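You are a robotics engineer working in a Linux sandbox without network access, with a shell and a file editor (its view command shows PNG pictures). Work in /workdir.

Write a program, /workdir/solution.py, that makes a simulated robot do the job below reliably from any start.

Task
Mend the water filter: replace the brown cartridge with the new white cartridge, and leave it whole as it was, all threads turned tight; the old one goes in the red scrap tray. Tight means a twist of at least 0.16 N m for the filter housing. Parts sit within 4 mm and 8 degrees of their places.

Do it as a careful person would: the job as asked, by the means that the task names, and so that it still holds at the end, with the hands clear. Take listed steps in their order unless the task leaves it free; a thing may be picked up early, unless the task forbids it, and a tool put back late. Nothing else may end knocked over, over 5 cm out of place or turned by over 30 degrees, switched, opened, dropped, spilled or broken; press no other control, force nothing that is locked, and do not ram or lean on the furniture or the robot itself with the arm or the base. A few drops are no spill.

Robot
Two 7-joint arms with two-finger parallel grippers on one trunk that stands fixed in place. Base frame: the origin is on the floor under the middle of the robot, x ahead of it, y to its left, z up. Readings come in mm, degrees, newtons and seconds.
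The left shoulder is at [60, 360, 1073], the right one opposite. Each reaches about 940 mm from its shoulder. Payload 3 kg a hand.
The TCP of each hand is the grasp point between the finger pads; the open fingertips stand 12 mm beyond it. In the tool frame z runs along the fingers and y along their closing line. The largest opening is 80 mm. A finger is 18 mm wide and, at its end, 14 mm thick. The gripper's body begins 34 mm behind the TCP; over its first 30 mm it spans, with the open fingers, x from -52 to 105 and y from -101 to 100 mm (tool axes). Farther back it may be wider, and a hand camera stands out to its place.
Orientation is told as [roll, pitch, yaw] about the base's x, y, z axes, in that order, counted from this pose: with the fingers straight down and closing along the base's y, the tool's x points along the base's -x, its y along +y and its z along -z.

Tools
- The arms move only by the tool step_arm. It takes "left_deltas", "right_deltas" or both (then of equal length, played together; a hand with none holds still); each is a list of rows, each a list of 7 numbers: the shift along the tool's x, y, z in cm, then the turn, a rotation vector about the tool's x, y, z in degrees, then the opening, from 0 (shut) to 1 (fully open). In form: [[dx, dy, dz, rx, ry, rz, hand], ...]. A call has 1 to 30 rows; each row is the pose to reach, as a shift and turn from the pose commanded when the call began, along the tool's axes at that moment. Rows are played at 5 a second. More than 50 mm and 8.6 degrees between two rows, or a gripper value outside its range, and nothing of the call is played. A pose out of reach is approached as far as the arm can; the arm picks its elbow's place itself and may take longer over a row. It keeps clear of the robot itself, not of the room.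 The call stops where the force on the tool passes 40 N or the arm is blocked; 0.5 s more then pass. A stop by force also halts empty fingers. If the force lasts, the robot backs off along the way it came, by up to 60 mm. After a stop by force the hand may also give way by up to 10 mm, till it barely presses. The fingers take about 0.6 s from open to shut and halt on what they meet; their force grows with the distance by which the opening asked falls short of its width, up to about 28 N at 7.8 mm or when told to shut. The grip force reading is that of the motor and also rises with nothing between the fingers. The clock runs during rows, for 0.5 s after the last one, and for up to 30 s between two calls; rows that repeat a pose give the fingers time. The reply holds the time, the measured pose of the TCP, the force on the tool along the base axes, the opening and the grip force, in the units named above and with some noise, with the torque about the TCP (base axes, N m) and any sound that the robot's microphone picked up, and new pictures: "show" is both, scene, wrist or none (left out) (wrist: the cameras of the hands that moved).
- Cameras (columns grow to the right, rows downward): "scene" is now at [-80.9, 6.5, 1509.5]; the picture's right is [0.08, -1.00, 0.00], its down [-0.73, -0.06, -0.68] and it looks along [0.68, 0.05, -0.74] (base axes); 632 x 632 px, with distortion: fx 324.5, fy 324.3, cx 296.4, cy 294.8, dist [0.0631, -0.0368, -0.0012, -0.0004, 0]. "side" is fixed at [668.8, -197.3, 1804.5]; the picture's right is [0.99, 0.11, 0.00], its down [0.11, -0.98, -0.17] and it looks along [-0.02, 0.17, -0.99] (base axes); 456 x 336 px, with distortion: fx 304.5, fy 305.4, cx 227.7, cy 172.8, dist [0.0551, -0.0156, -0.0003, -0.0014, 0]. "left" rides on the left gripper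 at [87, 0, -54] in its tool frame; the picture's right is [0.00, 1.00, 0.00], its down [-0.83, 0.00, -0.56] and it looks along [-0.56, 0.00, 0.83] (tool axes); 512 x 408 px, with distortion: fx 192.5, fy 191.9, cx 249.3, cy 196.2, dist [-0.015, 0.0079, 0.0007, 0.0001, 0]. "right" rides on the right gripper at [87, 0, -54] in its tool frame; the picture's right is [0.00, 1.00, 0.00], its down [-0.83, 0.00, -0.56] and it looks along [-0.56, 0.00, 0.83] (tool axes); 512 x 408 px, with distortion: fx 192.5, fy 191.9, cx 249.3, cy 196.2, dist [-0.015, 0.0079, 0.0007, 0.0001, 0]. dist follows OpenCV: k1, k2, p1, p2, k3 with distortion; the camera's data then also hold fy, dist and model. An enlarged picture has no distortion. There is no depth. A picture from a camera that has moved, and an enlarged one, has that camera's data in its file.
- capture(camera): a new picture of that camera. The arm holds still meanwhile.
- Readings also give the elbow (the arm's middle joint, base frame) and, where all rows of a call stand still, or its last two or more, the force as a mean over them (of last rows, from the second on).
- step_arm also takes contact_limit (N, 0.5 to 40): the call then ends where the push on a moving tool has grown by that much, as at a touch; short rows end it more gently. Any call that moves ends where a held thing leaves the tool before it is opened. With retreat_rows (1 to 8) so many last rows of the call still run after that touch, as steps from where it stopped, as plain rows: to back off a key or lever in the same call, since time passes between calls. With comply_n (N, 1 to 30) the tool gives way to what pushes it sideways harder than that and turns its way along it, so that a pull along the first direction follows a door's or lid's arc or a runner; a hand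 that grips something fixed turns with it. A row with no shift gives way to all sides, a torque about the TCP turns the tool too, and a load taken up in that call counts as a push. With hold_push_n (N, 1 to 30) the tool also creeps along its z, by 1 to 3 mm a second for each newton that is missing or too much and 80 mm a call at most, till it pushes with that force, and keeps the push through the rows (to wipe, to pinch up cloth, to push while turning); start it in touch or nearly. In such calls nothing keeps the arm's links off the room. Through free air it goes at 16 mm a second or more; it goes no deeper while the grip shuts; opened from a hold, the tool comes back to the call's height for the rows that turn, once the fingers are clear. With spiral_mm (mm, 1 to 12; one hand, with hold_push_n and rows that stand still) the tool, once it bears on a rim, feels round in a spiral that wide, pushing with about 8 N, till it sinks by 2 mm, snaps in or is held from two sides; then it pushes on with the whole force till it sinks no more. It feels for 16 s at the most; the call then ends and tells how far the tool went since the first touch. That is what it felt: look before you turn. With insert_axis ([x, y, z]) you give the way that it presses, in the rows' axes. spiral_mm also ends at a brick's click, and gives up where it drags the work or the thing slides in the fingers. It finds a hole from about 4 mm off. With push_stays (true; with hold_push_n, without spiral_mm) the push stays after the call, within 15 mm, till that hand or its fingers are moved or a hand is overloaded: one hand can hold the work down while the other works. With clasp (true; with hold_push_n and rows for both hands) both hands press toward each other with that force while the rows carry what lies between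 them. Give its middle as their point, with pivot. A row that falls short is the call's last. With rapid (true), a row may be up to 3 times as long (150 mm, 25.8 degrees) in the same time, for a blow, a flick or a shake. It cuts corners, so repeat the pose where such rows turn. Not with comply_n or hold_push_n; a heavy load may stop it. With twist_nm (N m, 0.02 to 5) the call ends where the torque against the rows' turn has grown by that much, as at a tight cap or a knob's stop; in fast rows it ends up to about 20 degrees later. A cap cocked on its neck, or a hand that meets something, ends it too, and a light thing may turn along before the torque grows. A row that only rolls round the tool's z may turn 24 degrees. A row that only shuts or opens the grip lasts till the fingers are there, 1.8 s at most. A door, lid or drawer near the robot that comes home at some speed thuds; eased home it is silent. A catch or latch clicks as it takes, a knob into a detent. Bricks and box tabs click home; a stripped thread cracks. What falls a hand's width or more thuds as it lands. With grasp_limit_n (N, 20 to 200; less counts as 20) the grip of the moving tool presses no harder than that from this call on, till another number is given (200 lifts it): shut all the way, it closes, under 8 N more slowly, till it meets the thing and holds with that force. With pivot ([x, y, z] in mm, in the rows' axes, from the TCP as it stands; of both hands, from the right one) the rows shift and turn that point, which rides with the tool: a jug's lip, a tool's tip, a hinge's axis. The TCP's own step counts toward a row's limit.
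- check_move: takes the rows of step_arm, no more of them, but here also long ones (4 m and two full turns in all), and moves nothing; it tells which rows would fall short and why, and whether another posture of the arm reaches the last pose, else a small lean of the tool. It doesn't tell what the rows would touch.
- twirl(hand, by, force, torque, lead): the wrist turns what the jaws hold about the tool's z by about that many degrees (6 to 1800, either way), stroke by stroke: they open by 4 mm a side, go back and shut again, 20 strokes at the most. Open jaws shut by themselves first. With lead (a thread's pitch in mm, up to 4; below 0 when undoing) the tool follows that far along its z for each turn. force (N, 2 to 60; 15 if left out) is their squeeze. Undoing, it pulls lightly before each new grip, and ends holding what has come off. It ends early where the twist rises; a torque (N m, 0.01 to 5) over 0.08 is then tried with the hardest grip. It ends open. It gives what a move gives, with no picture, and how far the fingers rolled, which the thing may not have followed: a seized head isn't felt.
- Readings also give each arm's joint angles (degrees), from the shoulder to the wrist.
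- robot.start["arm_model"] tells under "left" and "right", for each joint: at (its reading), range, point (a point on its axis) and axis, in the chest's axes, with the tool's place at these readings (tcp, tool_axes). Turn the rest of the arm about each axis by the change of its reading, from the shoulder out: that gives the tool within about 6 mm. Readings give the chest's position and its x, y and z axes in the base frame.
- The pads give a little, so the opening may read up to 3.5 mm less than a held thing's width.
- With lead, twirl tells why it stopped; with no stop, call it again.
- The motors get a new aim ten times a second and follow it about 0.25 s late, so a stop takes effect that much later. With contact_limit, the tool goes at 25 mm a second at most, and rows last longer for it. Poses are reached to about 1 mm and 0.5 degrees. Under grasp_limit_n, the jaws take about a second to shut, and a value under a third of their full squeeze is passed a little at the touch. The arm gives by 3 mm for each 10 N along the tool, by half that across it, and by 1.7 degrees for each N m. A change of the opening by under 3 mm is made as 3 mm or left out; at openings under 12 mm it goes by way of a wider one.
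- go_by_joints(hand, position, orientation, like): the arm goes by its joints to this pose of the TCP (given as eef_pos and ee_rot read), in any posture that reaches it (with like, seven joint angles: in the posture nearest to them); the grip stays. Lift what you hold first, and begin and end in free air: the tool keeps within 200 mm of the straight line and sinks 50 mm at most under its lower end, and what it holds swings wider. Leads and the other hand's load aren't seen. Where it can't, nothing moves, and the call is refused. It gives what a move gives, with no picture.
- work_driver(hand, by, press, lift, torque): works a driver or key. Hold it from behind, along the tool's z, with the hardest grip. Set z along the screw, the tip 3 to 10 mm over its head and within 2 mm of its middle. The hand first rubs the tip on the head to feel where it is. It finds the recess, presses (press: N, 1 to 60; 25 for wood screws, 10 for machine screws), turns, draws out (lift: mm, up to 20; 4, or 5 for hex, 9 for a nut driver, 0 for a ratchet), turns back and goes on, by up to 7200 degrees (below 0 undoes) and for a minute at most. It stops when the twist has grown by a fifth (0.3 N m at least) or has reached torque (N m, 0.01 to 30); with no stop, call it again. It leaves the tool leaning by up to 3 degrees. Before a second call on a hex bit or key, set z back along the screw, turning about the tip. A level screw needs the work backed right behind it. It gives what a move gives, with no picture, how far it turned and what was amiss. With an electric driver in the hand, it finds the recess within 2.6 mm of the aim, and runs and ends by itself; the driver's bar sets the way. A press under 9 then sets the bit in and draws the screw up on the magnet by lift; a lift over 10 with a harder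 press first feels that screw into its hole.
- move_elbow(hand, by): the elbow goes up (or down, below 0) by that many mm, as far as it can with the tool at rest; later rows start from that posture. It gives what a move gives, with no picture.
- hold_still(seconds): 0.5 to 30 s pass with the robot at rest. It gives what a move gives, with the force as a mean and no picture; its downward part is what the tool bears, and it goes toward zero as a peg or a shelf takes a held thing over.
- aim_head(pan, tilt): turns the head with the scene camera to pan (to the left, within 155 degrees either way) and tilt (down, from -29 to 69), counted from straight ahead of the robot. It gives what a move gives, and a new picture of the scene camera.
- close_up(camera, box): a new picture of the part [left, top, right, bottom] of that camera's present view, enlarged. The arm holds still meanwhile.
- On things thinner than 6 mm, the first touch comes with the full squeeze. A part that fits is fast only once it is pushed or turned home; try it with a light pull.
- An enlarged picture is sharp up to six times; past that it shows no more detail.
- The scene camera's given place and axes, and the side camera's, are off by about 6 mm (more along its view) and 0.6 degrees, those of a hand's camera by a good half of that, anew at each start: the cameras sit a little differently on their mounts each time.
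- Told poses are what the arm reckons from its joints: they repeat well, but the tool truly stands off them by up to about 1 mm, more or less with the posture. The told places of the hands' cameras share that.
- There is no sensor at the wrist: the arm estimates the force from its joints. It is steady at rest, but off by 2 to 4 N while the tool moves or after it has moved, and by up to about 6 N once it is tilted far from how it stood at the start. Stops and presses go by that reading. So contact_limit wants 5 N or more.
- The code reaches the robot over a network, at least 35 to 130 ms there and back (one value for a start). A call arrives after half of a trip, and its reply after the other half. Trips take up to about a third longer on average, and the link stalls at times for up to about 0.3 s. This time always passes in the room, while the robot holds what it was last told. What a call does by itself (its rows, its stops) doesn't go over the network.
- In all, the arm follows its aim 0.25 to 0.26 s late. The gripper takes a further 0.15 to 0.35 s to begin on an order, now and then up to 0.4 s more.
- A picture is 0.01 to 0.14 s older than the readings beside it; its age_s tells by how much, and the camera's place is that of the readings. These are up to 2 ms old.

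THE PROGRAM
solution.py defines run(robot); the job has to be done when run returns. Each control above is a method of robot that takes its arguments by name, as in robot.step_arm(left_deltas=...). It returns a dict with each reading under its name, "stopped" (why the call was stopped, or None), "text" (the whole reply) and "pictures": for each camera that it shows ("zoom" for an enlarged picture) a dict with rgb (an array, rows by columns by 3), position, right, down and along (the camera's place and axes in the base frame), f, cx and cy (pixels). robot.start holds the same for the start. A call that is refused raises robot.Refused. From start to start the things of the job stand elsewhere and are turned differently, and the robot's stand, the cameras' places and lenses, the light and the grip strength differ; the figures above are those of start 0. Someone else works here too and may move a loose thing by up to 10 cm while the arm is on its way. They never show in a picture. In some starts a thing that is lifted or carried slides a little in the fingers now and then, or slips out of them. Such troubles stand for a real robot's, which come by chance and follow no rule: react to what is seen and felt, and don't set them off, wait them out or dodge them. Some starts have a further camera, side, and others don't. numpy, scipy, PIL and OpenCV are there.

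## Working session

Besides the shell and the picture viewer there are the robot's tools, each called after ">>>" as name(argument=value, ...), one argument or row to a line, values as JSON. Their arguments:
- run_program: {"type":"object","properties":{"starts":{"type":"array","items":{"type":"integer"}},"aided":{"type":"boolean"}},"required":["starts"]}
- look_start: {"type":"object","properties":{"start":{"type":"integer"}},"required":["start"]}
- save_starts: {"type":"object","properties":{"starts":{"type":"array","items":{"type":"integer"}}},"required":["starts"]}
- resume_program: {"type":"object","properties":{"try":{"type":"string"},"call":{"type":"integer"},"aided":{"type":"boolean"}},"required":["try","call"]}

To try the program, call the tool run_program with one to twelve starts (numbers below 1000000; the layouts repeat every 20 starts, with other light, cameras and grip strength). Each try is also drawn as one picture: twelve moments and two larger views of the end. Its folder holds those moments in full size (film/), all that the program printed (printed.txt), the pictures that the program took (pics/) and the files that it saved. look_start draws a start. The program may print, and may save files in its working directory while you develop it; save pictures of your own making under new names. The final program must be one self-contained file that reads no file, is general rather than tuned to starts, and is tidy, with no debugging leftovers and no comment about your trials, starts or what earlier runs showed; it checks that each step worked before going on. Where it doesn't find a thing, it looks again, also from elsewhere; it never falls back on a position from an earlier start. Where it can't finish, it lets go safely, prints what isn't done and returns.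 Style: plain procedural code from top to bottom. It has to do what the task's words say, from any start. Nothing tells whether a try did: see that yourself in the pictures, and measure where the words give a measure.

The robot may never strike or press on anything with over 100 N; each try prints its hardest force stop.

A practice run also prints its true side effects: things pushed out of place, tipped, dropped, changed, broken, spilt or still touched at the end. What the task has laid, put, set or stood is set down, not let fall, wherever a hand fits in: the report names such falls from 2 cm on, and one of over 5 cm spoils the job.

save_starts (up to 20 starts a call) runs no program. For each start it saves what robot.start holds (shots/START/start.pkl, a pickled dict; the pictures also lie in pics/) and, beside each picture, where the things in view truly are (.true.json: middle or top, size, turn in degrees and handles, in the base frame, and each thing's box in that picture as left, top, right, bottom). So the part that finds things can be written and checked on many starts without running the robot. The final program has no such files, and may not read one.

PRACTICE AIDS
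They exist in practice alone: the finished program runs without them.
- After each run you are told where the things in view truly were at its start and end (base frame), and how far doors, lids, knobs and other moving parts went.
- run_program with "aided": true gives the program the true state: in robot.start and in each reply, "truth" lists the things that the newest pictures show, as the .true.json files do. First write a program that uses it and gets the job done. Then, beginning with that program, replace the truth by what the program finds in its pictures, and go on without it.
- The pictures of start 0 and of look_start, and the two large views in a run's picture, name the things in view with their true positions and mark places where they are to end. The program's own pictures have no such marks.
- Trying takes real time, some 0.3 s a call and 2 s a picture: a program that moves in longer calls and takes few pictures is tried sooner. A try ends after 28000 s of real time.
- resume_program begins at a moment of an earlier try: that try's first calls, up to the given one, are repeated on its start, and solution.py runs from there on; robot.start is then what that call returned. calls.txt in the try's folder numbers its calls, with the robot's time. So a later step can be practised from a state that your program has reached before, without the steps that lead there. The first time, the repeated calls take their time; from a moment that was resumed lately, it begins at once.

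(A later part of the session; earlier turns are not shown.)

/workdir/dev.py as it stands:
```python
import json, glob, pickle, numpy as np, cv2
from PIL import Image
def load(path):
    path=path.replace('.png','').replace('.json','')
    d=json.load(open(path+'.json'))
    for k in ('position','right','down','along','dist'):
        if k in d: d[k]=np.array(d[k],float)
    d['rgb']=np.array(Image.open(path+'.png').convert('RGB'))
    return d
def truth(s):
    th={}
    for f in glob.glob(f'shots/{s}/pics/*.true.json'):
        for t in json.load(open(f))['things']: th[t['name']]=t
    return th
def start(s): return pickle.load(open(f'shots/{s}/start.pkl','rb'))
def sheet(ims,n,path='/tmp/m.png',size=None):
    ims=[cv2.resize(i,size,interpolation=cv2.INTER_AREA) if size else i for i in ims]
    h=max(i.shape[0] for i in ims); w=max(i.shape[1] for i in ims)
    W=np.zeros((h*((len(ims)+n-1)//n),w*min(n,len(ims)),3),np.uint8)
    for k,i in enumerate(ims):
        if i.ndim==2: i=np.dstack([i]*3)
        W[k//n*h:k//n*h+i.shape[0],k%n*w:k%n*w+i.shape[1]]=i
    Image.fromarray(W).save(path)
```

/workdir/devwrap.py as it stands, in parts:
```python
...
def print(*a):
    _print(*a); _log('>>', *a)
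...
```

```bash
cd /workdir && cat t25.py; ls runs/048_start185648/pics | tr '\n' ' '; echo; cut -c1-60 runs/048_start185648/calls.txt | awk 'NR>=264' | tr '\n' ';'
```

```text
import sys, glob
from dev import load, sheet
import cv2
def picmap(run):
    calls=[int(l.split()[0]) for l in open(run+'/calls.txt') if l.split()[-1] in ('close_up','capture','aim_head')]
    files=[f for f in sorted(glob.glob(run+'/pics/*.png'),key=lambda f:int(f.split('/')[-1].split('_')[0])) if '/000_' not in f]
    return dict(zip(calls,files))
if __name__ == '__main__':
    ims=[]
    for a in sys.argv[1:]:
        run,n=a.split(':'); f=picmap('runs/'+run)[int(n)]; im=load(f)['rgb']; k=420/max(im.shape[:2]); im=cv2.resize(im,None,fx=k,fy=k,interpolation=cv2.INTER_AREA)
        cv2.putText(im,a,(4,14),0,0.45,(255,255,0)); ims.append(im); print(a,f)
    sheet(ims,3)
000_left.json 000_left.png 000_right.json 000_right.png 000_scene.json 000_scene.png 000_side.json 000_side.png 001_scene.json 001_scene.png 002_zoom.json 002_zoom.png 006_zoom.json 006_zoom.png 008_zoom.json 008_zoom.png 010_zoom.json 010_zoom.png 013_zoom.json 013_zoom.png 015_zoom.json 015_zoom.png 022_zoom.json 022_zoom.png 025_zoom.json 025_zoom.png 082_zoom.json 082_zoom.png 083_zoom.json 083_zoom.png 084_zoom.json 084_zoom.png 088_zoom.json 088_zoom.png 096_zoom.json 096_zoom.png 100_zoom.json 100_zoom.png 109_zoom.json 109_zoom.png 112_zoom.json 112_zoom.png 115_zoom.json 115_zoom.png 116_zoom.json 116_zoom.png 124_zoom.json 124_zoom.png 128_zoom.json 128_zoom.png 130_zoom.json 130_zoom.png 132_zoom.json 132_zoom.png 135_zoom.json 135_zoom.png 137_zoom.json 137_zoom.png 150_zoom.json 150_zoom.png 152_zoom.json 152_zoom.png 159_zoom.json 159_zoom.png 160_right.json 160_right.png 163_right.json 163_right.png 164_zoom.json 164_zoom.png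 174_zoom.json 174_zoom.png 178_zoom.json 178_zoom.png 187_zoom.json 187_zoom.png 189_zoom.json 189_zoom.png 191_zoom.json 191_zoom.png 192_zoom.json 192_zoom.png 202_zoom.json 202_zoom.png 204_zoom.json 204_zoom.png 214_zoom.json 214_zoom.png 216_zoom.json 216_zoom.png 219_zoom.json 219_zoom.png 220_zoom.json 220_zoom.png 230_zoom.json 230_zoom.png 232_zoom.json 232_zoom.png 236_zoom.json 236_zoom.png 239_zoom.json 239_zoom.png 242_zoom.json 242_zoom.png 247_zoom.json 247_zoom.png 249_zoom.json 249_zoom.png 253_zoom.json 253_zoom.png 257_zoom.json 257_zoom.png 260_zoom.json 260_zoom.png 262_zoom.json 262_zoom.png 266_zoom.json 266_zoom.png 270_zoom.json 270_zoom.png 273_zoom.json 273_zoom.png 276_zoom.json 276_zoom.png 280_zoom.json 280_zoom.png 284_zoom.json 284_zoom.png 287_zoom.json 287_zoom.png 291_zoom.json 291_zoom.png 295_zoom.json 295_zoom.png 298_zoom.json 298_zoom.png 301_zoom.json 301_zoom.png 304_zoom.json 304_zoom.png 307_zoom.json 307_zoom.png 311_zoom.json 311_zoom.png 314_zoom.json 314_zoom.png 317_zoom.json 317_zoom.png 321_zoom.json 321_zoom.png 330_zoom.json 330_zoom.png 334_zoom.json 334_zoom.png 341_zoom.json 341_zoom.png 351_zoom.json 351_zoom.png 363_zoom.json 363_zoom.png 367_zoom.json 367_zoom.png 378_zoom.json 378_zoom.png 383_zoom.json 383_zoom.png 387_zoom.json 387_zoom.png 389_zoom.json 389_zoom.png 390_zoom.json 390_zoom.png 399_zoom.json 399_zoom.png 477_zoom.json 477_zoom.png 
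264 389.0 s close_up;265 391.6 s step_arm;266 392.6 s step_arm;267 392.6 s close_up;268 394.7 s step_arm;269 395.5 s step_arm;270 396.6 s step_arm;271 396.6 s close_up;272 398.8 s step_arm;273 400.5 s step_arm;274 400.5 s close_up;275 403.3 s step_arm;276 404.2 s step_arm;277 404.3 s close_up;278 406.4 s step_arm;279 407.2 s step_arm;280 408.1 s step_arm;281 408.2 s close_up;282 410.9 s step_arm;283 413.4 s step_arm;284 414.3 s step_arm;285 415.2 s move_elbow;286 416.5 s step_arm;287 417.3 s step_arm;288 418.2 s step_arm;289 418.3 s close_up;290 420.4 s step_arm;291 421.2 s step_arm;292 423.4 s step_arm;293 423.4 s close_up;294 426.1 s step_arm;295 428.6 s step_arm;296 430.0 s step_arm;297 432.1 s step_arm;298 435.7 s step_arm;299 435.8 s close_up;300 438.0 s step_arm;301 441.6 s step_arm;302 442.3 s step_arm;303 445.1 s step_arm;304 446.5 s step_arm;305 448.3 s step_arm;306 449.6 s step_arm;307 452.9 s step_arm;308 454.5 s step_arm;309 454.5 s close_up;310 456.9 s step_arm;311 457.6 s step_arm;312 458.4 s step_arm;313 461.0 s step_arm;314 462.8 s step_arm;315 465.1 s step_arm;316 466.8 s step_arm;317 467.6 s move_elbow;318 471.0 s step_arm;319 474.0 s step_arm;320 474.0 s close_up;321 488.5 s step_arm;322 490.6 s step_arm;323 490.7 s close_up;324 492.0 s step_arm;325 492.8 s step_arm;326 493.5 s step_arm;327 495.5 s step_arm;328 497.7 s step_arm;329 499.1 s step_arm;330 500.4 s step_arm;331 502.6 s step_arm;332 503.6 s move_elbow;333 504.6 s step_arm;334 504.6 s close_up;335 506.6 s step_arm;336 509.2 s step_arm;337 511.0 s step_arm;338 512.6 s step_arm;339 512.6 s close_up;340 515.0 s step_arm;341 517.1 s step_arm;342 517.2 s close_up;343 518.0 s step_arm;344 518.0 s close_up;345 518.1 s close_up;346 519.1 s step_arm;347 519.9 s step_arm;348 526.5 s step_arm;349 527.8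 s step_arm;350 529.8 s step_arm;351 531.2 s step_arm;352 532.3 s step_arm;353 534.1 s step_arm;354 534.1 s close_up;355 535.9 s step_arm;356 538.5 s step_arm;357 539.2 s step_arm;358 540.0 s step_arm;359 542.1 s step_arm;360 542.8 s step_arm;361 545.2 s step_arm;362 547.0 s step_arm;363 549.1 s step_arm;364 549.9 s step_arm;365 550.6 s step_arm;366 552.5 s step_arm;367 553.2 s step_arm;368 556.0 s step_arm;369 557.8 s step_arm;370 559.9 s step_arm;371 560.7 s step_arm;372 562.6 s step_arm;373 563.3 s step_arm;374 565.3 s step_arm;375 567.0 s step_arm;376 569.2 s step_arm;377 570.0 s step_arm;378 571.8 s step_arm;379 572.6 s step_arm;380 574.9 s step_arm;381 576.7 s step_arm;382 578.9 s step_arm;383 579.6 s step_arm;384 580.4 s step_arm;385 582.6 s step_arm;386 583.4 s step_arm;387 585.4 s step_arm;388 587.1 s step_arm;389 589.3 s step_arm;390 590.1 s step_arm;391 591.9 s step_arm;392 592.7 s step_arm;393 595.0 s step_arm;394 596.8 s step_arm;395 599.0 s step_arm;396 599.7 s step_arm;397 600.5 s step_arm;398 602.4 s step_arm;399 603.1 s step_arm;400 603.9 s step_arm;401 604.6 s step_arm;402 605.4 s step_arm;403 606.1 s step_arm;404 606.9 s step_arm;405 607.6 s step_arm;406 608.4 s step_arm;407 609.2 s step_arm;408 609.9 s step_arm;409 610.7 s step_arm;410 611.4 s step_arm;411 612.2 s step_arm;412 612.9 s step_arm;413 613.7 s step_arm;414 614.5 s step_arm;415 615.2 s step_arm;416 616.0 s step_arm;417 616.7 s step_arm;418 617.5 s step_arm;419 618.2 s step_arm;420 619.0 s step_arm;421 619.7 s step_arm;422 620.5 s step_arm;423 621.2 s step_arm;424 622.0 s step_arm;425 622.8 s step_arm;426 624.1 s step_arm;427 625.3 s step_arm;428 626.0 s step_arm;429 626.1 s close_up;430 629.1 s step_arm;431 629.9 s step_arm;
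```

View /workdir/runs/048_start185648/film/08_328s.png

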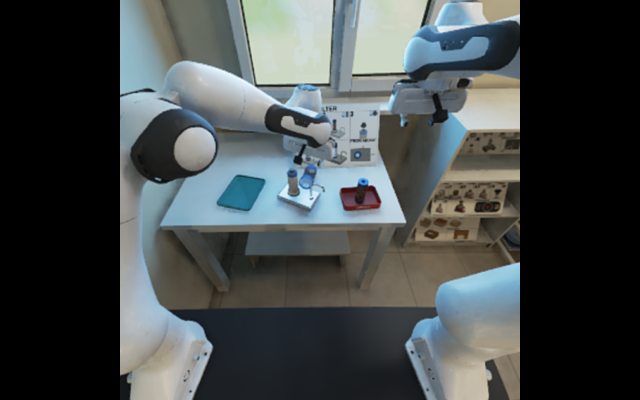

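```bash
cd /workdir && cat p2_motion.py
```

```text
# ---- Moving, finding and handling ----

DOWNWARD = np.diag([-1.0, 1.0, -1.0])
SIDES = {'left': 1.0, 'right': -1.0}
MIDDLE_YAW = {'left': -60.0, 'right': 60.0}  # the middle of each wrist's range
OPEN = 80.0
FINGERTIP = 12.0  # beyond the TCP
HOVER = 50.0  # how far over a part the hand looks at it
HIGH = 1030.0  # the height from which the hand looks round
SLANT = 35.0  # a part that leans more counts as lying; the hand slants so much to stand one up
HEAD_ON = {'left': -165.0, 'right': 165.0}  # the heading of a lying part's top at which each hand can stand it up
# Points on the fingers, the gripper's body and the wrist, in the axes of the tool.
HAND = np.vstack([grid([-10, 10], [-58, 58], [-20, 12]), grid(np.linspace(-52, 105, 7), span(100, 25), [-34, -64]),
                  grid(span(60, 30), span(60, 30), [-120, -180, -240])])


class Trouble(Exception):
    """A step did not work out."""


class Slip(Trouble):
    """A part did not stay in the fingers."""


def ask(rig, control, **arguments):
    """Calls a control of the robot and keeps its readings."""
    reply = getattr(rig['robot'], control)(**arguments)
    rig['now'].update(reply)
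    return reply


def tool_pose(rig, hand):
    turn = Rotation.from_euler('xyz', rig['now'][hand + '_ee_rot'], degrees=True)
    return np.array(rig['now'][hand + '_eef_pos'], float), turn.as_matrix() @ DOWNWARD


def upright(yaw):
    """The tool's axes with the fingers straight down."""
    return turned([0, 0, yaw]) @ DOWNWARD


def heading(direction):
    return np.degrees(np.arctan2(direction[1], direction[0]))


def at_height(point, height):
    return np.array([point[0], point[1], height], float)


def apart(a, b):
    """The distance as seen from above."""
    return np.linalg.norm((a - b)[..., :2], axis=-1)


def standing(part, top):
    """A thing in the room: its form, the middle of its top, its axis, and if it has to be looked for."""
    return {'part': part, 'top': top, 'up': UP, 'lost': False}


def foot_of(thing):
    return thing['top'] - thing['part']['length'] * thing['up']


def middle_of(thing):
    return (thing['top'] + foot_of(thing)) / 2


def lies(thing):
    return lean(thing['up']) > SLANT


def seat(rig):
    """The middle of the filter's collar, where the cartridge and the housing sit."""
    return rig['things']['collar']['top']


def note_seat(rig, thing):
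    """Takes the filter's place from a part that sits on it."""
    rig['things']['collar'] = standing(COLLAR, at_height(foot_of(thing), SEAT))


def on_filter(thing):
    """Tells if a part stands at the height of the filter's seat."""
    return not lies(thing) and SEAT - 6 < foot_of(thing)[2] < SEAT + 30


def load_of(rig, hand):
    """The part that a hand holds, as it stands in the room."""
    held = rig['held'][hand]
    place, axes = tool_pose(rig, hand)
    return {'part': held['part'], 'top': place + axes @ held['top'], 'up': axes @ held['up']}


def spare_reach(hand, place):
    """How much farther out the hand could go, with its fingers straight down."""
    return 88 + np.sqrt(719 ** 2 - (place[..., 2] - 866) ** 2) - apart(place, np.array([60, 360 * SIDES[hand], 0]))


def play(rig, hand, rows, **options):
    """Plays rows given in mm and degrees. Gives why they were stopped, or None."""
    deltas = [[float(v) for v in (*np.divide(row[:3], 10), *row[3:], rig['opening'][hand] / OPEN)] for row in rows]
    reply = ask(rig, 'step_arm', **{hand + '_deltas': deltas}, **options)
    held, gap, stopped = rig['held'][hand], reply[hand + '_finger_gap'], reply['stopped']
    if held and (gap < held['part']['width'] - 7 or 'left the tool' in (stopped or '')):
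        let_go(rig, hand, lost=True)
        raise Slip('the %s slipped out' % held['name'])
    return stopped


def set_opening(rig, hand, opening):
    if min(opening, OPEN) != rig['opening'][hand]:
        rig['opening'][hand] = min(opening, OPEN)
        play(rig, hand, np.zeros((2, 6)))


def let_go(rig, hand, lost=False):
    """Opens the hand and notes where its load is left. A stopper counts as a part of the cartridge that it is in."""
    name, load = rig['held'][hand]['name'], load_of(rig, hand)
    rig['held'][hand] = None
    if load['part'] is not STOPPER:
        rig['things'][name] = dict(load, lost=lost)
    set_opening(rig, hand, load['part']['width'] + 28)


def move(rig, hand, place, axes, step=30.0, **options):
    """Goes straight toward a pose, step mm a row. Gives why it was stopped, or None."""
    for _ in range(4):
        start, start_axes = tool_pose(rig, hand)
        way = np.append((place - start) @ start_axes, Rotation.from_matrix(start_axes.T @ axes).as_rotvec(degrees=True))
        count = int(np.ceil(max(1, np.linalg.norm(way[:3]) / step, np.linalg.norm(way[3:]) / 8)))
        stopped = play(rig, hand, [way * i / count for i in range(1, min(count, 30) + 1)], **options)
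        if stopped or count <= 30:
            break
    return stopped


def reach(rig, hand, place, axes, within=5.0, **options):
    """Goes straight to a pose and makes sure that it got there. If it meets something, it goes back."""
    start = tool_pose(rig, hand)
    for _ in range(3):
        if move(rig, hand, place, axes, **options):
            move(rig, hand, *start, step=15)
            ask(rig, 'move_elbow', hand=hand, by=100)
            raise Trouble('the %s hand met something' % hand)
        now, now_axes = tool_pose(rig, hand)
        off = np.linalg.norm(now - place)
        if off < within:
            break
    if off > within + 4 or np.linalg.norm(now_axes - axes) > 0.02 * (within + 4):
        raise Trouble('the %s hand does not reach' % hand)


def obstacles(rig):
    """What is on the table, as round columns: their highest points and their radii."""
    base = [(0, 0, 62), (50, 0, 62), (0, 27, 29), (85, 99, 15), (115, 99, 15), (145, 99, 15)]
    found = [(seat(rig) + out * rig['tap'] + height * UP, radius) for out, height, radius in base]
    for thing in rig['things'].values():
        part, up = thing['part'], thing['up']
        rise = part['radius'] * np.linalg.norm(up[:2])
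        for along in (20 if part is PLUGGED else 0, -0.5 * part['length'], -part['length']):
            found.append((thing['top'] + along * up + rise * UP, part['radius']))
    return np.array([point for point, _ in found]), np.array([radius for _, radius in found])


def hand_room(rig, place, axes):
    """How far a hand in this pose keeps from the things round it."""
    points, radii = obstacles(rig)
    hand = (place + HAND @ axes.T)[:, None]
    gaps = np.maximum(apart(hand, points) - radii, hand[..., 2] - points[:, 2] + 10)
    return gaps[:, apart(points, place) > 30].min(initial=18)


def safe_level(rig, hand, start, end):
    """The height of the TCP at which an upright hand and its load pass over everything between two places."""
    points, radii = obstacles(rig)
    way = (end - start)[:2]
    along = np.clip((points - start)[:, :2] @ way / max(way @ way, 1.0), 0, 1)
    gaps = apart(points, start + along[:, None] * (end - start)) - radii
    needs = [(70, 30), (135, -16)]
    held = rig['held'][hand]
    if held:
        foot, radius = foot_of(held), held['part']['radius']
        needs.append((np.hypot(*foot[:2]) + radius + 25, foot[2] + radius * np.hypot(*held['up'][:2]) + 24))
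    return max(points[gaps < width, 2].max(initial=SEAT + 5) + over for width, over in needs)


def go_over(rig, hand, place, axes, within=5.0):
    """Goes up, across and down to a pose, turning the way that the wrist allows.

    The hand travels upright and slants only at the ends, since slanting on the way swings the elbow out.
    """
    start, start_axes = tool_pose(rig, hand)
    first, last = heading(-start_axes[:, 0]), heading(-axes[:, 0])
    slanted = lean(-axes[:, 2]) > 10
    level = safe_level(rig, hand, start, place)
    if spare_reach(hand, place) < -10:
        raise Trouble('the %s hand does not reach' % hand)
    if start[2] < level - 6:
        reach(rig, hand, at_height(start, level), start_axes, step=20)
    if lean(-start_axes[:, 2]) > 10:
        reach(rig, hand, tool_pose(rig, hand)[0], upright(first))
        ask(rig, 'move_elbow', hand=hand, by=200)
    if np.ptp((np.array([first, last]) - MIDDLE_YAW[hand] + 180) % 360) > 150:
        reach(rig, hand, tool_pose(rig, hand)[0], upright(MIDDLE_YAW[hand]))
    if place[2] < level - 6:
        reach(rig, hand, at_height(place, level), upright(last) if slanted else axes)
    care = {'contact_limit': 15} if slanted or hand_room(rig, place, axes) < 0 else {}
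    if slanted:
        reach(rig, hand, place, upright(last), **care)
    reach(rig, hand, place, axes, within, **care)


def rest(rig, hand):
    """Takes a hand up and aside, out of the other's way and the head's view; so far ahead that the elbow stays in."""
    aside = seat(rig)[1] + (290 if hand == 'left' else -390)
    go_over(rig, hand, np.array([560, aside, 1150]), upright(0), 20)


def across(thing, yaw):
    """Of the two turns in which the fingers close across a lying part, the one nearer to yaw."""
    return yaw + (heading(thing['up']) - yaw + 90) % 180 - 90


def grip_pose(rig, thing, yaw):
    """The hand's pose round a part: along its axis or, if it lies, across it.

    A lying part is gripped near its middle, where there is room, or, with the hand turned right round, by its top.
    """
    up = thing['up']
    tilt = turned(unit(np.cross(UP, up)) * min(lean(up), SLANT))
    if not lies(thing):
        return thing['top'] - thing['part']['depth'] * up, tilt @ upright(yaw)
    if abs(yaw) > 120:
        return thing['top'] - 18 * up + 5 * UP, tilt @ upright(heading(up))
    poses = [(middle_of(thing) + along * up + 2 * UP, upright(across(thing, yaw))) for along in (0, 22, -22, 44, -44)]
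    return max(poses, key=lambda pose: min(hand_room(rig, *pose), 8))


def standing_pose(rig, hand, foot, yaw):
    """The hand's pose in which its load is upright with its foot at this place."""
    held = rig['held'][hand]
    axes = Rotation.align_vectors([UP], [upright(yaw) @ held['up']])[0].as_matrix() @ upright(yaw)
    return foot - axes @ foot_of(held), axes


def free_yaw(rig, pose_at, yaws=range(-90, 61, 15), best=0):
    """The turn at which a hand in pose_at(turn) has most room; of equal ones, the nearest to best."""
    return max(yaws, key=lambda yaw: hand_room(rig, *pose_at(yaw)) - 0.02 * abs(yaw - best))


def grip_yaw(rig, hand, thing):
    """The hand's turn for a grip on a part. One that lies head on, with room round it, is gripped by its top."""
    if not lies(thing):
        return free_yaw(rig, lambda yaw: grip_pose(rig, thing, yaw))
    yaw = across(thing, HEAD_ON[hand])
    if abs(yaw - HEAD_ON[hand]) < 30 and thing['up'][0] < 0 and hand_room(rig, *grip_pose(rig, thing, yaw)) > 0:
        return yaw
    return across(thing, -15 * SIDES[hand])


def note_lens(rig, camera, picture):
    """Keeps a camera's optics; for a hand's camera in the axes of the tool."""
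    view = make_view(picture)
    place, axes = tool_pose(rig, camera) if camera in SIDES else (np.zeros(3), np.eye(3))
    rig['lens'][camera] = {'eye': (view['eye'] - place) @ axes, 'axes': axes.T @ view['axes'], 'f': view['f'],
                           'centre': view['centre'], 'size': view['rgb'].shape[1::-1]}


def enlarged(rig, camera, points, margin):
    """An enlarged picture that takes in these points, with a margin in mm."""
    points = (np.reshape(points, (-1, 1, 3)) + margin * np.vstack([np.eye(3), -np.eye(3)])).reshape(-1, 3)
    if camera in SIDES:
        place, axes = tool_pose(rig, camera)
        points = (points - place) @ axes
    lens = rig['lens'][camera]
    uv, size = pixels(lens, points), np.array(lens['size'])
    box = [*np.clip(uv.min(0), 0, size - 60), *np.clip(uv.max(0), 60, size)]
    return ask(rig, 'close_up', camera=camera, box=[int(v) for v in box])['pictures']['zoom']


def look(rig, camera, points, margin):
    return make_view(enlarged(rig, camera, points, margin), rig['mount'][camera])


def look_wide(rig, hand):
    return make_view(ask(rig, 'capture', camera=hand)['pictures'][hand], rig['mount'][hand])


def survey(rig):
    """The head's view of all the table that the hands can reach."""
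    return look(rig, 'scene', [(620, -500, TABLE), (620, 640, TABLE), (330, 0, TABLE), (850, 0, 950)], 0)


def measure(rig, hand, thing):
    """Looks closely where a part is, if it leans and, of a cartridge, if the stopper is in it. Tells if it is there."""
    part, guess, up = thing['part'], thing['top'], thing['up']
    lying = lies(thing)
    view = look(rig, hand, [guess, foot_of(thing)] if lying else guess, 55)
    found = []
    for form in (CARTRIDGE, PLUGGED) if part is CARTRIDGE or part is PLUGGED else (part,):
        if lying:
            fits = [fit_free(view, form, guess, up), fit_free(view, form, foot_of(thing), -up)]
        else:
            fits = [fit_standing(view, form, guess, 14, 0 if form is COLLAR else 5)]
            if fits[0][2] < 0.6 and form is not COLLAR:
                fits.append(fit_free(view, form, fits[0][0], up))
        top, axis, share = plainest(fits)
        score = pose_scores(view, form, top[None], axis[None], 1)[0]
        if share > 0.45 and score > (0.5 if lying else 0.27):
            found.append((score + 0.2 * (form is PLUGGED), {'part': form, 'top': top, 'up': axis}))
    if found:
        thing.update(max(found, key=lambda entry: entry[0])[1])
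    return bool(found)


def seek(rig, thing, view, near, half):
    """Looks for a part, standing or lying, on the table or on the filter's base round a place. Tells if it shows."""
    part = thing['part']
    if part is COLLAR:
        thing['top'], rig['tap'] = find_base(view, near, 110, heading(rig['tap']) + span(30, 5))
        return True
    spots = at_height(near, 0) + grid(span(half, 5), span(half, 5), [SEAT, TABLE + 2])
    for other in rig['things'].values():
        if other is not thing and other['part']['radius'] == part['radius']:
            spots = spots[apart(spots, middle_of(other)) > 38]
    top, up, score = search_anyhow(view, part, spots)
    foot = top - part['length'] * up
    if part is CARTRIDGE and apart(top, near) < apart(foot, near) - 1:
        top, up = foot, -up  # Its ends look alike, and it has fallen away from where it stood.
    if score > 0.27:
        thing.update(top=top, up=up)
    return score > 0.27


def close_in(rig, hand, thing, yaw, over):
    """Goes over a part until it is seen right under the hand or its load. Gives the hand's turn, or None."""
    for _ in range(3):
        guess = thing['top']
        if rig['held'][hand]:
            turn = yaw or 0
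            go_over(rig, hand, *standing_pose(rig, hand, guess + over * UP, turn))
        else:
            turn = grip_yaw(rig, hand, thing) if yaw is None or lies(thing) else yaw
            place, axes = grip_pose(rig, thing, turn)
            go_over(rig, hand, place - (thing['part']['depth'] + over) * axes[:, 2], axes)
        if not measure(rig, hand, thing):
            return None
        if apart(thing['top'], guess) < 6:
            return turn
    return None


def locate(rig, hand, name, yaw=None, over=HOVER):
    """Finds a part: where it was, else from high over that place, else with the head. Gives the hand's turn."""
    thing = rig['things'][name]
    last = dict(thing)
    try:
        turn = None if last['lost'] else close_in(rig, hand, thing, yaw, over)
        for with_head, side in ((False, 0), (False, -90), (True, 0)):
            if turn is None:
                thing.update(last)
                if with_head:
                    ask(rig, 'move_elbow', hand=hand, by=100)
                    rest(rig, hand)
                    seek(rig, thing, survey(rig), last['top'], 380)
                near = thing['top']
                above = at_height(near, max(HIGH, safe_level(rig, hand, near, near)))
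                above[0] += np.clip(spare_reach(hand, above), -150, 0)
                go_over(rig, hand, above, upright(side), 30)
                if seek(rig, thing, look(rig, hand, at_height(near, 810), 250), near, 190):
                    turn = close_in(rig, hand, thing, yaw, over)
        if turn is None:
            raise Trouble('the %s is not to be found' % name)
    except Trouble:
        thing.update(last, lost=True)
        raise
    if on_filter(thing) and not last['lost']:
        note_seat(rig, thing)
    thing['lost'] = False
    return turn


def calibrate(rig, hand, name, height):
    """Finds how a hand's camera sits on its mount, by three looks at a part whose top is at this height."""
    thing = rig['things'][name]
    for _ in range(3):
        locate(rig, hand, name, 0)
        pictures = []
        for yaw in (0, 60, -60):
            reach(rig, hand, thing['top'] + 43 * UP, upright(yaw))
            pictures.append(enlarged(rig, hand, thing['top'], 55))
        mount, top, misfit = fit_mount(pictures, thing['part'], at_height(thing['top'], height))
        if misfit < 1.0:
            rig['mount'][hand], thing['top'] = mount, top
            return
    raise Trouble('the views of the %s camera do not agree' % hand)


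def grip(rig, hand, name, thing):
    """Shuts the hand on a part, checks that it is between the pads and notes how it stood or lay."""
    part = thing['part']
    set_opening(rig, hand, 0.0)
    if abs(rig['now'][hand + '_finger_gap'] - part['width']) > 4:
        set_opening(rig, hand, part['width'] + 28)
        raise Trouble('the grip missed the %s' % name)
    place, axes = tool_pose(rig, hand)
    rig['held'][hand] = {'name': name, 'part': part, 'top': (thing['top'] - place) @ axes, 'up': thing['up'] @ axes,
                         'was': dict(thing)}
    rig['things'].pop(name, None)


def pick(rig, hand, name, thing, yaw):
    """From over a part, goes down round it and grips it."""
    place, axes = grip_pose(rig, thing, yaw)
    set_opening(rig, hand, thing['part']['width'] + 34)
    reach(rig, hand, place - (thing['part']['depth'] + 22) * axes[:, 2], axes, 0.6, contact_limit=15)
    reach(rig, hand, place, axes, 0.6, step=5, contact_limit=10)
    grip(rig, hand, name, thing)


def measure_hold(rig, hand):
    """Looks how the load sits in the fingers. Gives the middle of its foot."""
    load = load_of(rig, hand)
    place, axes = tool_pose(rig, hand)
    view = look(rig, hand, [load['top'], foot_of(load)], load['part']['radius'] + 14)
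    top, up, share = fit_held(view, load['part'], load['top'], load['up'], place, axes[:, 1])
    if share > 0.35:
        rig['held'][hand].update(top=(top - place) @ axes, up=up @ axes)
    return foot_of(load_of(rig, hand))


def set_down(rig, hand, foot, yaw, entry, slack):
    """Lowers the load from over the height entry until its foot rests at a place, give or take slack, and lets go.

    Where it comes to rest too high, as on a rim, it is raised a little and tried a little to each side.
    """
    height = entry + 14
    for aside in ((0, 0), (0, 0), (1.8, 0), (-1.8, 0), (0, 1.8), (0, -1.8)):
        place, axes = standing_pose(rig, hand, foot + (*aside, 0), yaw)
        reach(rig, hand, place + (height - foot[2]) * UP, axes, 0.5, step=15)
        touched = height > foot[2] + 12 and move(rig, hand, place + 9 * UP, axes, step=4, contact_limit=8)
        touched = touched or move(rig, hand, place - (9 + slack) * UP, axes, step=2, contact_limit=6)
        high = tool_pose(rig, hand)[0][2] - place[2]
        if abs(high) > slack:
            high = measure_hold(rig, hand)[2] - foot[2]
        if touched and abs(high) < slack:
            let_go(rig, hand)
            return
        height = foot[2] + high + 4
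    reach(rig, hand, standing_pose(rig, hand, at_height(foot, entry + 24), yaw)[0], axes, step=10)
    raise Trouble('the %s does not go down into its place' % rig['held'][hand]['name'])


def lift(rig, hand, height):
    """Draws the load up, setting it upright, until its foot is at this height, even if it slides on the way.

    A load that is seen to have slid half way out of the fingers is put back, to be gripped anew.
    """
    held, foot, yaw = rig['held'][hand], foot_of(load_of(rig, hand)), rig['now'][hand + '_ee_rot'][2]
    for _ in range(3):
        reach(rig, hand, *standing_pose(rig, hand, at_height(foot, max(height, foot[2])), yaw), step=15)
        foot = measure_hold(rig, hand)
        if held['top'][2] > (FINGERTIP - held['part']['depth']) / 2 and apart(foot, foot_of(held['was'])) < 15:
            set_down(rig, hand, foot_of(held['was']), yaw, foot[2] - 14, 8)
            raise Slip('the %s slid down in the fingers' % held['name'])
        if foot[2] > height - 6:
            break


def free_spot(rig, hand, lack, lying):
    """A spot of bare table on a hand's side of the filter where the hand lacks no more room than lack, or None.

    It is best near the filter and away from the table's front edge. A lying part needs the hand's room at its top.
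    """
    points, room, from_sides = bare_table(survey(rig), seat(rig) + (0, 120 * SIDES[hand], 0))
    tops, radii = obstacles(rig)
    grips = points - (50 * lying, 0, 0)
    from_tall = (apart(grips[:, None], tops) - radii)[:, tops[:, 2] > SEAT + 10].min(1)
    ahead, left = (points - seat(rig))[:, :2].T
    margin = np.min([room - 44, from_sides - 125, from_tall - 108, SIDES[hand] * left - 40 - np.clip(ahead, 0, 90),
                     spare_reach(hand, points + 310 * UP) - 10], axis=0)
    from_front = np.minimum(ahead - ahead.min(initial=0), 140)
    worth = np.minimum(margin, 22) + 0.15 * from_front - 0.08 * apart(points, seat(rig))
    good = (room >= 36) & (margin > -lack)
    return points[good][worth[good].argmax()] if good.any() else None


def find_room(rig, hand, lying=False):
    """A free spot for the load, looked for with the hand still over the filter or else out of the head's view."""
    spot = free_spot(rig, hand, 8, lying) if apart(tool_pose(rig, hand)[0], seat(rig)) < 30 else None
    if spot is None:
        rest(rig, hand)
        spot = free_spot(rig, hand, 35, lying)
    if spot is None:
        raise Trouble('there is no free room on the table')
    return spot


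def park(rig, hand):
    """Stands the load on a free spot of the table. Gives the hand's turn."""
    spot = find_room(rig, hand)
    yaw = free_yaw(rig, lambda yaw: standing_pose(rig, hand, spot, yaw))
    go_over(rig, hand, *standing_pose(rig, hand, spot + 60 * UP, yaw))
    measure_hold(rig, hand)
    set_down(rig, hand, spot, yaw, TABLE + 10, 3)
    return yaw


def lay_down(rig, hand):
    """Lays a part that was gripped lying head on, on a free spot of the table."""
    held = rig['held'][hand]
    axes = upright(HEAD_ON[hand] + (180 if held['up'][0] > 0 else 0))
    place = find_room(rig, hand, lying=True) + held['part']['radius'] * UP - axes @ middle_of(held)
    go_over(rig, hand, place + 24 * UP, axes)
    move(rig, hand, place - 14 * UP, axes, step=3, contact_limit=7)
    let_go(rig, hand)


def stand_up(rig, hand):
    """Turns a lying part that was gripped by its top upright in the air, and stands it on a free spot."""
    spot = find_room(rig, hand)
    inward = 30 * SIDES[hand]  # The elbow swings to the side toward which the wrist leans.
    yaw = free_yaw(rig, lambda yaw: standing_pose(rig, hand, spot, yaw), inward + span(30, 15), inward)
    go_over(rig, hand, *standing_pose(rig, hand, spot + 70 * UP, yaw))
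    measure_hold(rig, hand)
    set_down(rig, hand, spot, yaw, TABLE + 20, 8)


def take(rig, hand, name, height, yaw=None):
    """Picks a part up and lifts its foot to this height. One that lies is first laid the right way and stood up."""
    for _ in range(4):
        if not rig['held'][hand]:
            turn = locate(rig, hand, name) if yaw is None else yaw
            pick(rig, hand, name, rig['things'][name], turn)
        held, yaw = rig['held'][hand], None
        if not lies(held['was']):
            lift(rig, hand, height)
            return
        if held['up'][2] < -0.35:
            stand_up(rig, hand)
        else:
            lay_down(rig, hand)
    raise Trouble('the %s does not stay upright' % name)
```

```bash
cd /workdir && R=048_start185648; python t25.py $R:182 $R:184 $R:187 $R:188 $R:197 $R:199 $R:202 $R:205 $R:208 $R:212 $R:217 $R:221 && cp /tmp/m.png /tmp/m1.png
```

```text
048_start185648:182 runs/048_start185648/pics/214_zoom.png
048_start185648:184 runs/048_start185648/pics/216_zoom.png
048_start185648:187 runs/048_start185648/pics/219_zoom.png
048_start185648:188 runs/048_start185648/pics/220_zoom.png
048_start185648:197 runs/048_start185648/pics/230_zoom.png
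048_start185648:199 runs/048_start185648/pics/232_zoom.png
048_start185648:202 runs/048_start185648/pics/236_zoom.png
048_start185648:205 runs/048_start185648/pics/239_zoom.png
048_start185648:208 runs/048_start185648/pics/242_zoom.png
048_start185648:212 runs/048_start185648/pics/247_zoom.png
048_start185648:217 runs/048_start185648/pics/253_zoom.png
048_start185648:221 runs/048_start185648/pics/257_zoom.png
```

View /tmp/m1.png

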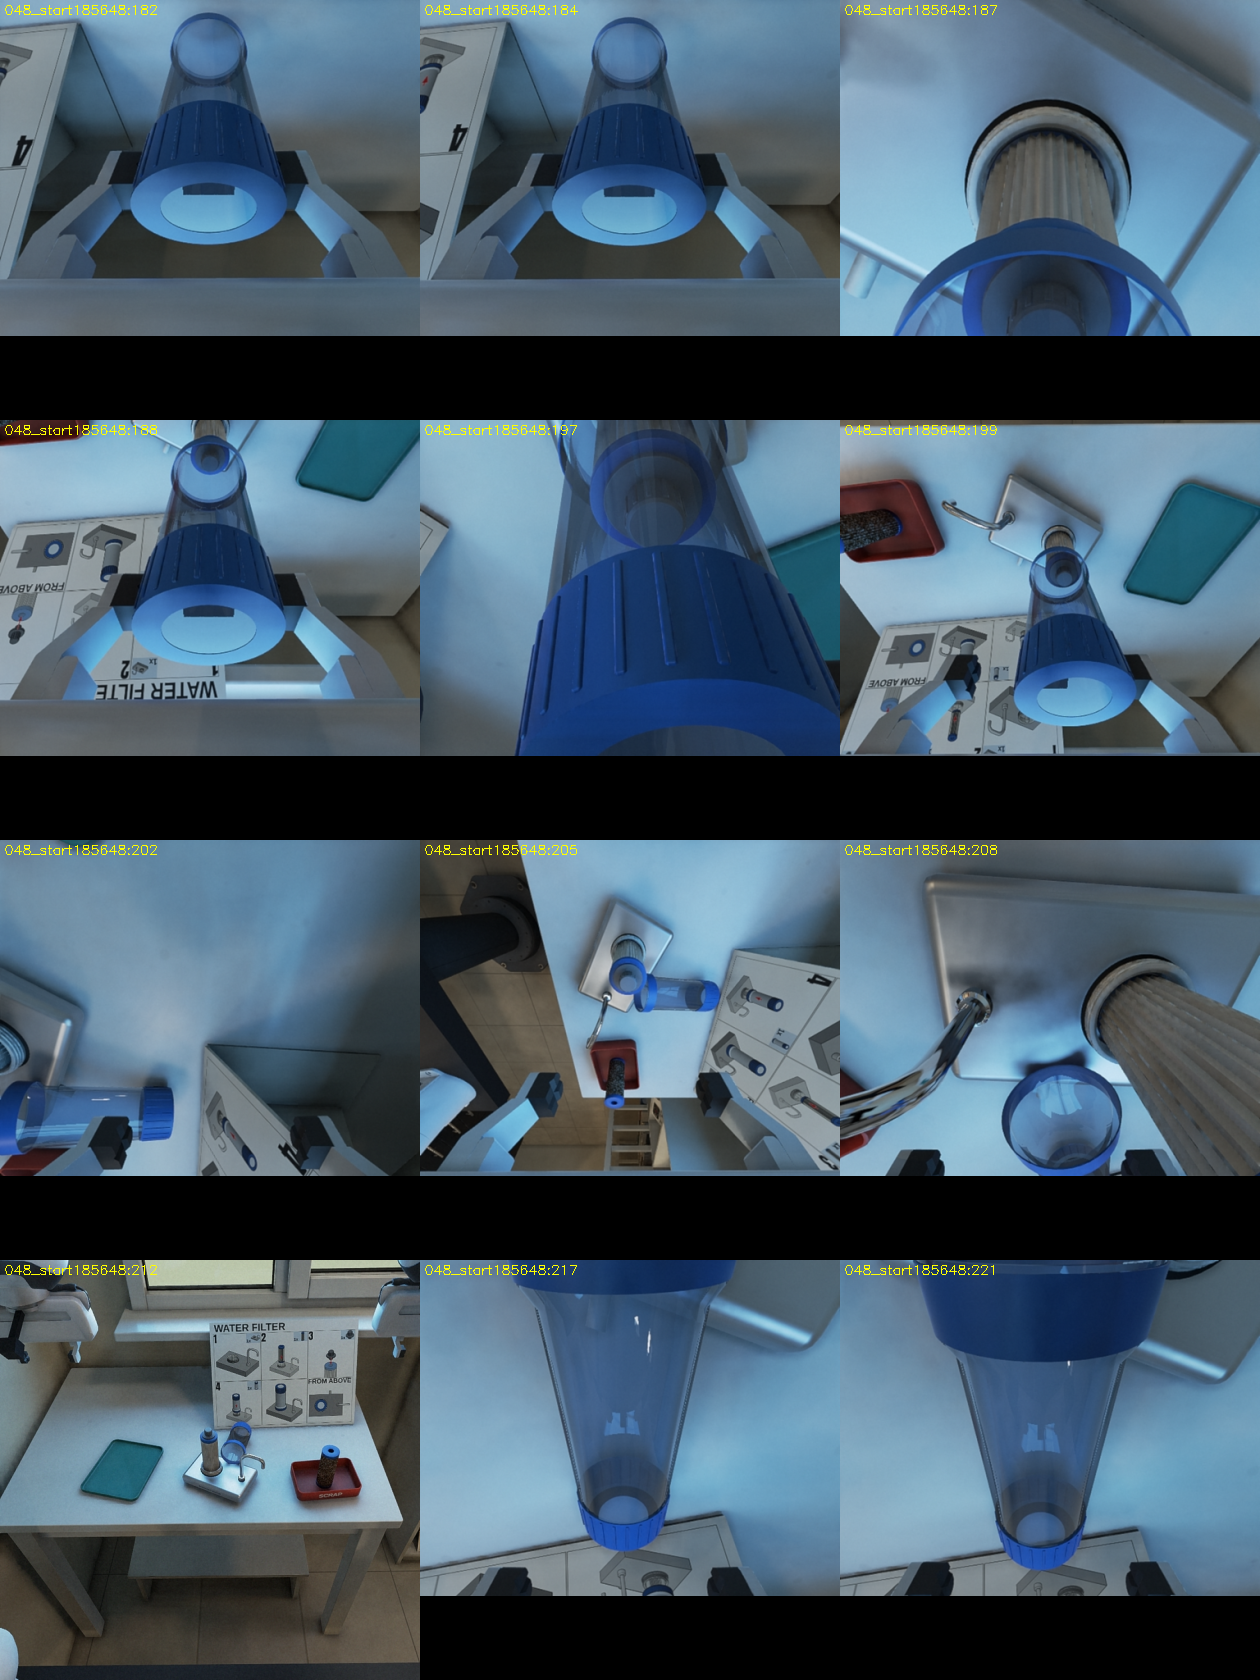

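```bash
cd /workdir && grep -n "HOUSING = " -A8 p1_vision.py; cat > probe_stick.py <<'EOF'
import numpy as np
def show(tag, r):
    print(tag, 't', r['time'], 'pos', r['left_eef_pos'], 'rot', r['left_ee_rot'], 'F', r['left_contact_force'], 'T', r['left_torque'],
          'gap', r['left_finger_gap'], 'grip', r['left_grip_force'], r.get('stopped'))
def run(robot):
    show('start', robot.start)
    print(robot.start.get('text'))
    robot.capture(camera='left')
    robot.close_up(camera='scene', box=[230, 200, 350, 340])
    r = robot.hold_still(seconds=0.5); show('still', r)
    robot.capture(camera='left')
EOF
cp probe_stick.py solution.py
```

```text
22:HOUSING = {
23-    'length': 141.0, 'radius': 31.0, 'width': 56.0, 'depth': 24.0, 'colour': 'blue', 'rests': [(0, 141), (91, 28.6)],
24-    'rims': [(28.6, 0, 1, 1), (17.7, 0, 1, 0), (28.5, -30.7, 0, 1), (31, -141, -1, 1)],
25-    'paint': [(23, 0, 1, 0, 1), (28.5, -10, 0, 1, 1), (28.5, -26, 0, 1, 1), (31, -136, 0, 1, 1), (36, 0, 1, 0, -1)]}
26-CARTRIDGE = {
27-    'length': 115.0, 'radius': 20.5, 'width': 41.5, 'depth': 28.0, 'colour': 'blue', 'rests': [(0, 115), (90, 20.5)],
28-    'rims': [(20.5, 0, 1, 1), (7, 0, 1, 0), (20.5, -7.5, 0, 1), (20.5, -115, -1, 1), (7, -115, -1, 0)],
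29-    'paint': [(14, 0, 1, 0, 1), (20.5, -3.5, 0, 1, 1), (20.5, -22, 0, 1, -1), (20.5, -90, 0, 1, -1),
30-              (20.5, -111.5, 0, 1, 1), (14, -115, -1, 0, 1), (28, 0, 1, 0, -1)]}
```

>>> resume_program(
  try="048_start185648",
  call=192,
)

```text
start 185648: the program ran to its end; ended at 265 s after 4 calls; force stops 0; side effects: filter housing is still touched; picture: runs/049_start185648/film.png
truly, at the start (base frame, mm): water filter base middle [609.0, 3.0, 815.0], turned -119.0 degrees; white cartridge middle [650.0, 301.0, 811.0], turned -104.0 degrees; cartridge stopper middle [623.0, 46.0, 899.0], turned -119.0 degrees; filter housing middle [623.0, 46.0, 852.0], turned -119.0 degrees; brown cartridge middle [623.0, 46.0, 838.0], turned -119.0 degrees; filter scrap top [591.0, -228.0, 754.0], turned -85.0 degrees; red scrap tray middle [591.0, -228.0, 767.0], turned -85.0 degrees; teal tray middle [650.0, 301.0, 756.0], turned -104.0 degrees
truly, at the end (base frame, mm): water filter base middle [609.0, 2.0, 815.0], turned -119.0 degrees; white cartridge middle [623.0, 46.0, 839.0], turned -104.0 degrees; cartridge stopper middle [623.0, 46.0, 900.0], turned -125.0 degrees; filter housing middle [623.0, 45.0, 861.0], turned -22.0 degrees; brown cartridge middle [591.0, -229.0, 811.0], turned -121.0 degrees; filter scrap top [592.0, -228.0, 754.0], turned -85.0 degrees; teal tray middle [650.0, 301.0, 756.0], turned -104.0 degrees; red scrap tray middle [592.0, -228.0, 767.0], turned -85.0 degrees; water filter leaflet middle [904.0, -143.0, 883.0], turned -85.0 degrees
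start t 263.7 pos [622.1, 46.0, 921.9] rot [0.4, 0.1, 0.2] F [1.4, -3.2, -2.6] T [0.09, -0.06, -0.22] gap 54.7 grip 34.4 stopped in row 6 (left hand): the force on the tool changed by as much as was asked; the commanded pose now lies on the row's line, as far along as the tool got
time: 263.7
left_eef_pos: [622.1, 46.0, 921.9]
left_ee_rot: [0.4, 0.1, 0.2]
left_contact_force: [1.4, -3.2, -2.6]
left_torque: [0.09, -0.06, -0.22]
left_finger_gap: 54.7
left_grip_force: 34.4
left_joint angles: [23.8, 26.3, 6.0, 105.0, -3.9, 49.1, 31.9]
left_elbow: [251.9, 266.0, 1320.0]
right_eef_pos: [559.9, -344.1, 1149.6]
right_ee_rot: [0.1, 0.0, 0.2]
right_contact_force: [-0.5, -0.8, -0.1]
right_torque: [0.19, 0.01, -0.11]
right_finger_gap: 69.7
right_grip_force: 0.0
right_joint angles: [4.2, -10.8, -2.2, 119.1, -0.3, 71.7, 1.9]
right_elbow: [82.1, -362.0, 1399.0]
left joints allow a turn about the tool's z of: [270.0, -120.0]
chest position: [0.2, -0.1, 1072.9]
chest axes: [[1.0, 0.0, -0.0001], [0.0, 1.0, 0.0001], [0.0001, -0.0001, 1.0]]
head pan, tilt: [0.1, 45.0]
stopped in row 6 (left hand): the force on the tool changed by as much as was asked; the commanded pose now lies on the row's line, as far along as the tool got
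still t 264.9 pos [622.4, 45.8, 921.8] rot [0.4, 0.2, 0.3] F [0.4, 0.8, -3.1] T [0.52, -0.02, -0.26] gap 54.7 grip 34.7 None
```

>>> resume_program(
  try="048_start185648",
  call=193,
)

```text
start 185648: the program ran to its end; ended at 266 s after 4 calls; force stops 0; side effects: filter housing is still touched; picture: runs/050_start185648/film.png
truly, at the start (base frame, mm): water filter base middle [609.0, 3.0, 815.0], turned -119.0 degrees; white cartridge middle [650.0, 301.0, 811.0], turned -104.0 degrees; cartridge stopper middle [623.0, 46.0, 899.0], turned -119.0 degrees; filter housing middle [623.0, 46.0, 852.0], turned -119.0 degrees; brown cartridge middle [623.0, 46.0, 838.0], turned -119.0 degrees; filter scrap top [591.0, -228.0, 754.0], turned -85.0 degrees; red scrap tray middle [591.0, -228.0, 767.0], turned -85.0 degrees; teal tray middle [650.0, 301.0, 756.0], turned -104.0 degrees
truly, at the end (base frame, mm): water filter base middle [611.0, 6.0, 818.0], turned -117.0 degrees; white cartridge middle [623.0, 50.0, 840.0], turned -103.0 degrees; filter housing middle [623.0, 51.0, 863.0], turned -22.0 degrees; brown cartridge middle [591.0, -229.0, 811.0], turned -121.0 degrees; filter scrap top [592.0, -228.0, 754.0], turned -85.0 degrees; teal tray middle [650.0, 301.0, 756.0], turned -104.0 degrees; red scrap tray middle [592.0, -228.0, 767.0], turned -85.0 degrees; water filter leaflet middle [904.0, -143.0, 883.0], turned -85.0 degrees
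start t 265.1 pos [621.8, 40.8, 923.6] rot [-0.7, -0.3, 0.0] F [1.3, -7.2, -1.0] T [-0.25, 0.08, -0.24] gap 78.7 grip 0.0 None
time: 265.1
left_eef_pos: [621.8, 40.8, 923.6]
left_ee_rot: [-0.7, -0.3, 0.0]
left_contact_force: [1.3, -7.2, -1.0]
left_mean force: [1.04, -5.2, -1.66]
left_torque: [-0.25, 0.08, -0.24]
left_finger_gap: 78.7
left_grip_force: 0.0
left_joint angles: [23.6, 26.2, 6.5, 105.2, -3.2, 48.2, 31.5]
left_elbow: [250.9, 266.1, 1320.1]
right_eef_pos: [560.1, -344.6, 1149.6]
right_ee_rot: [0.1, 0.0, 0.2]
right_contact_force: [-0.5, 0.1, -0.1]
right_mean force: [-0.53, -0.39, 0.0]
right_torque: [0.08, 0.0, -0.1]
right_finger_gap: 69.7
right_grip_force: 0.1
right_joint angles: [4.2, -10.8, -2.2, 119.1, -0.3, 71.7, 1.9]
right_elbow: [81.9, -361.9, 1398.8]
left joints allow a turn about the tool's z of: [270.0, -120.0]
chest position: [0.1, -0.2, 1072.9]
chest axes: [[1.0, 0.0, 0.0], [0.0, 1.0, 0.0002], [0.0, -0.0002, 1.0]]
head pan, tilt: [0.1, 45.0]
still t 266.3 pos [621.8, 40.8, 923.6] rot [-0.7, -0.3, 0.0] F [1.4, -7.2, -1.1] T [-0.29, 0.07, -0.26] gap 78.7 grip 0.1 None
```

>>> resume_program(
  try="048_start185648",
  call=194,
)

```text
start 185648: the program ran to its end; ended at 267 s after 4 calls; force stops 0; side effects: filter housing is still touched; picture: runs/051_start185648/film.png
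truly, at the start (base frame, mm): water filter base middle [609.0, 3.0, 815.0], turned -119.0 degrees; white cartridge middle [650.0, 301.0, 811.0], turned -104.0 degrees; cartridge stopper middle [623.0, 46.0, 899.0], turned -119.0 degrees; filter housing middle [623.0, 46.0, 852.0], turned -119.0 degrees; brown cartridge middle [623.0, 46.0, 838.0], turned -119.0 degrees; filter scrap top [591.0, -228.0, 754.0], turned -85.0 degrees; red scrap tray middle [591.0, -228.0, 767.0], turned -85.0 degrees; teal tray middle [650.0, 301.0, 756.0], turned -104.0 degrees
truly, at the end (base frame, mm): water filter base middle [608.0, 18.0, 815.0], turned -117.0 degrees; white cartridge middle [621.0, 60.0, 839.0], turned -101.0 degrees; cartridge stopper middle [622.0, 58.0, 900.0], turned -121.0 degrees; filter housing middle [623.0, 57.0, 899.0], turned -22.0 degrees; brown cartridge middle [591.0, -229.0, 811.0], turned -121.0 degrees; filter scrap top [592.0, -228.0, 754.0], turned -85.0 degrees; teal tray middle [650.0, 301.0, 756.0], turned -104.0 degrees; red scrap tray middle [592.0, -228.0, 767.0], turned -85.0 degrees; water filter leaflet middle [904.0, -143.0, 883.0], turned -85.0 degrees
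start t 266.1 pos [621.6, 45.7, 959.6] rot [-0.3, 0.1, 0.2] F [1.7, 0.5, -0.9] T [-0.05, 0.16, -0.32] gap 79.9 grip 0.0 None
time: 266.1
left_eef_pos: [621.6, 45.7, 959.6]
left_ee_rot: [-0.3, 0.1, 0.2]
left_contact_force: [1.7, 0.5, -0.9]
left_torque: [-0.05, 0.16, -0.32]
left_finger_gap: 79.9
left_grip_force: 0.0
left_joint angles: [23.2, 23.1, 6.6, 104.1, -2.8, 53.0, 31.1]
left_elbow: [238.9, 273.0, 1332.0]
right_eef_pos: [559.8, -344.0, 1149.5]
right_ee_rot: [0.1, 0.0, 0.2]
right_contact_force: [-0.6, -0.7, -0.2]
right_torque: [0.23, 0.01, 0.01]
right_finger_gap: 69.7
right_grip_force: 0.0
right_joint angles: [4.2, -10.8, -2.2, 119.1, -0.3, 71.7, 1.9]
right_elbow: [82.1, -362.0, 1399.0]
left joints allow a turn about the tool's z of: [270.0, -90.0]
chest position: [0.1, 0.0, 1072.9]
chest axes: [[1.0, 0.0, 0.0], [0.0, 1.0, 0.0], [0.0, 0.0, 1.0]]
head pan, tilt: [0.0, 45.0]
still t 267.2 pos [622.2, 45.2, 960.2] rot [-0.3, 0.1, 0.1] F [0.7, 1.3, -1.1] T [-0.07, 0.02, -0.35] gap 79.9 grip 0.3 None
```

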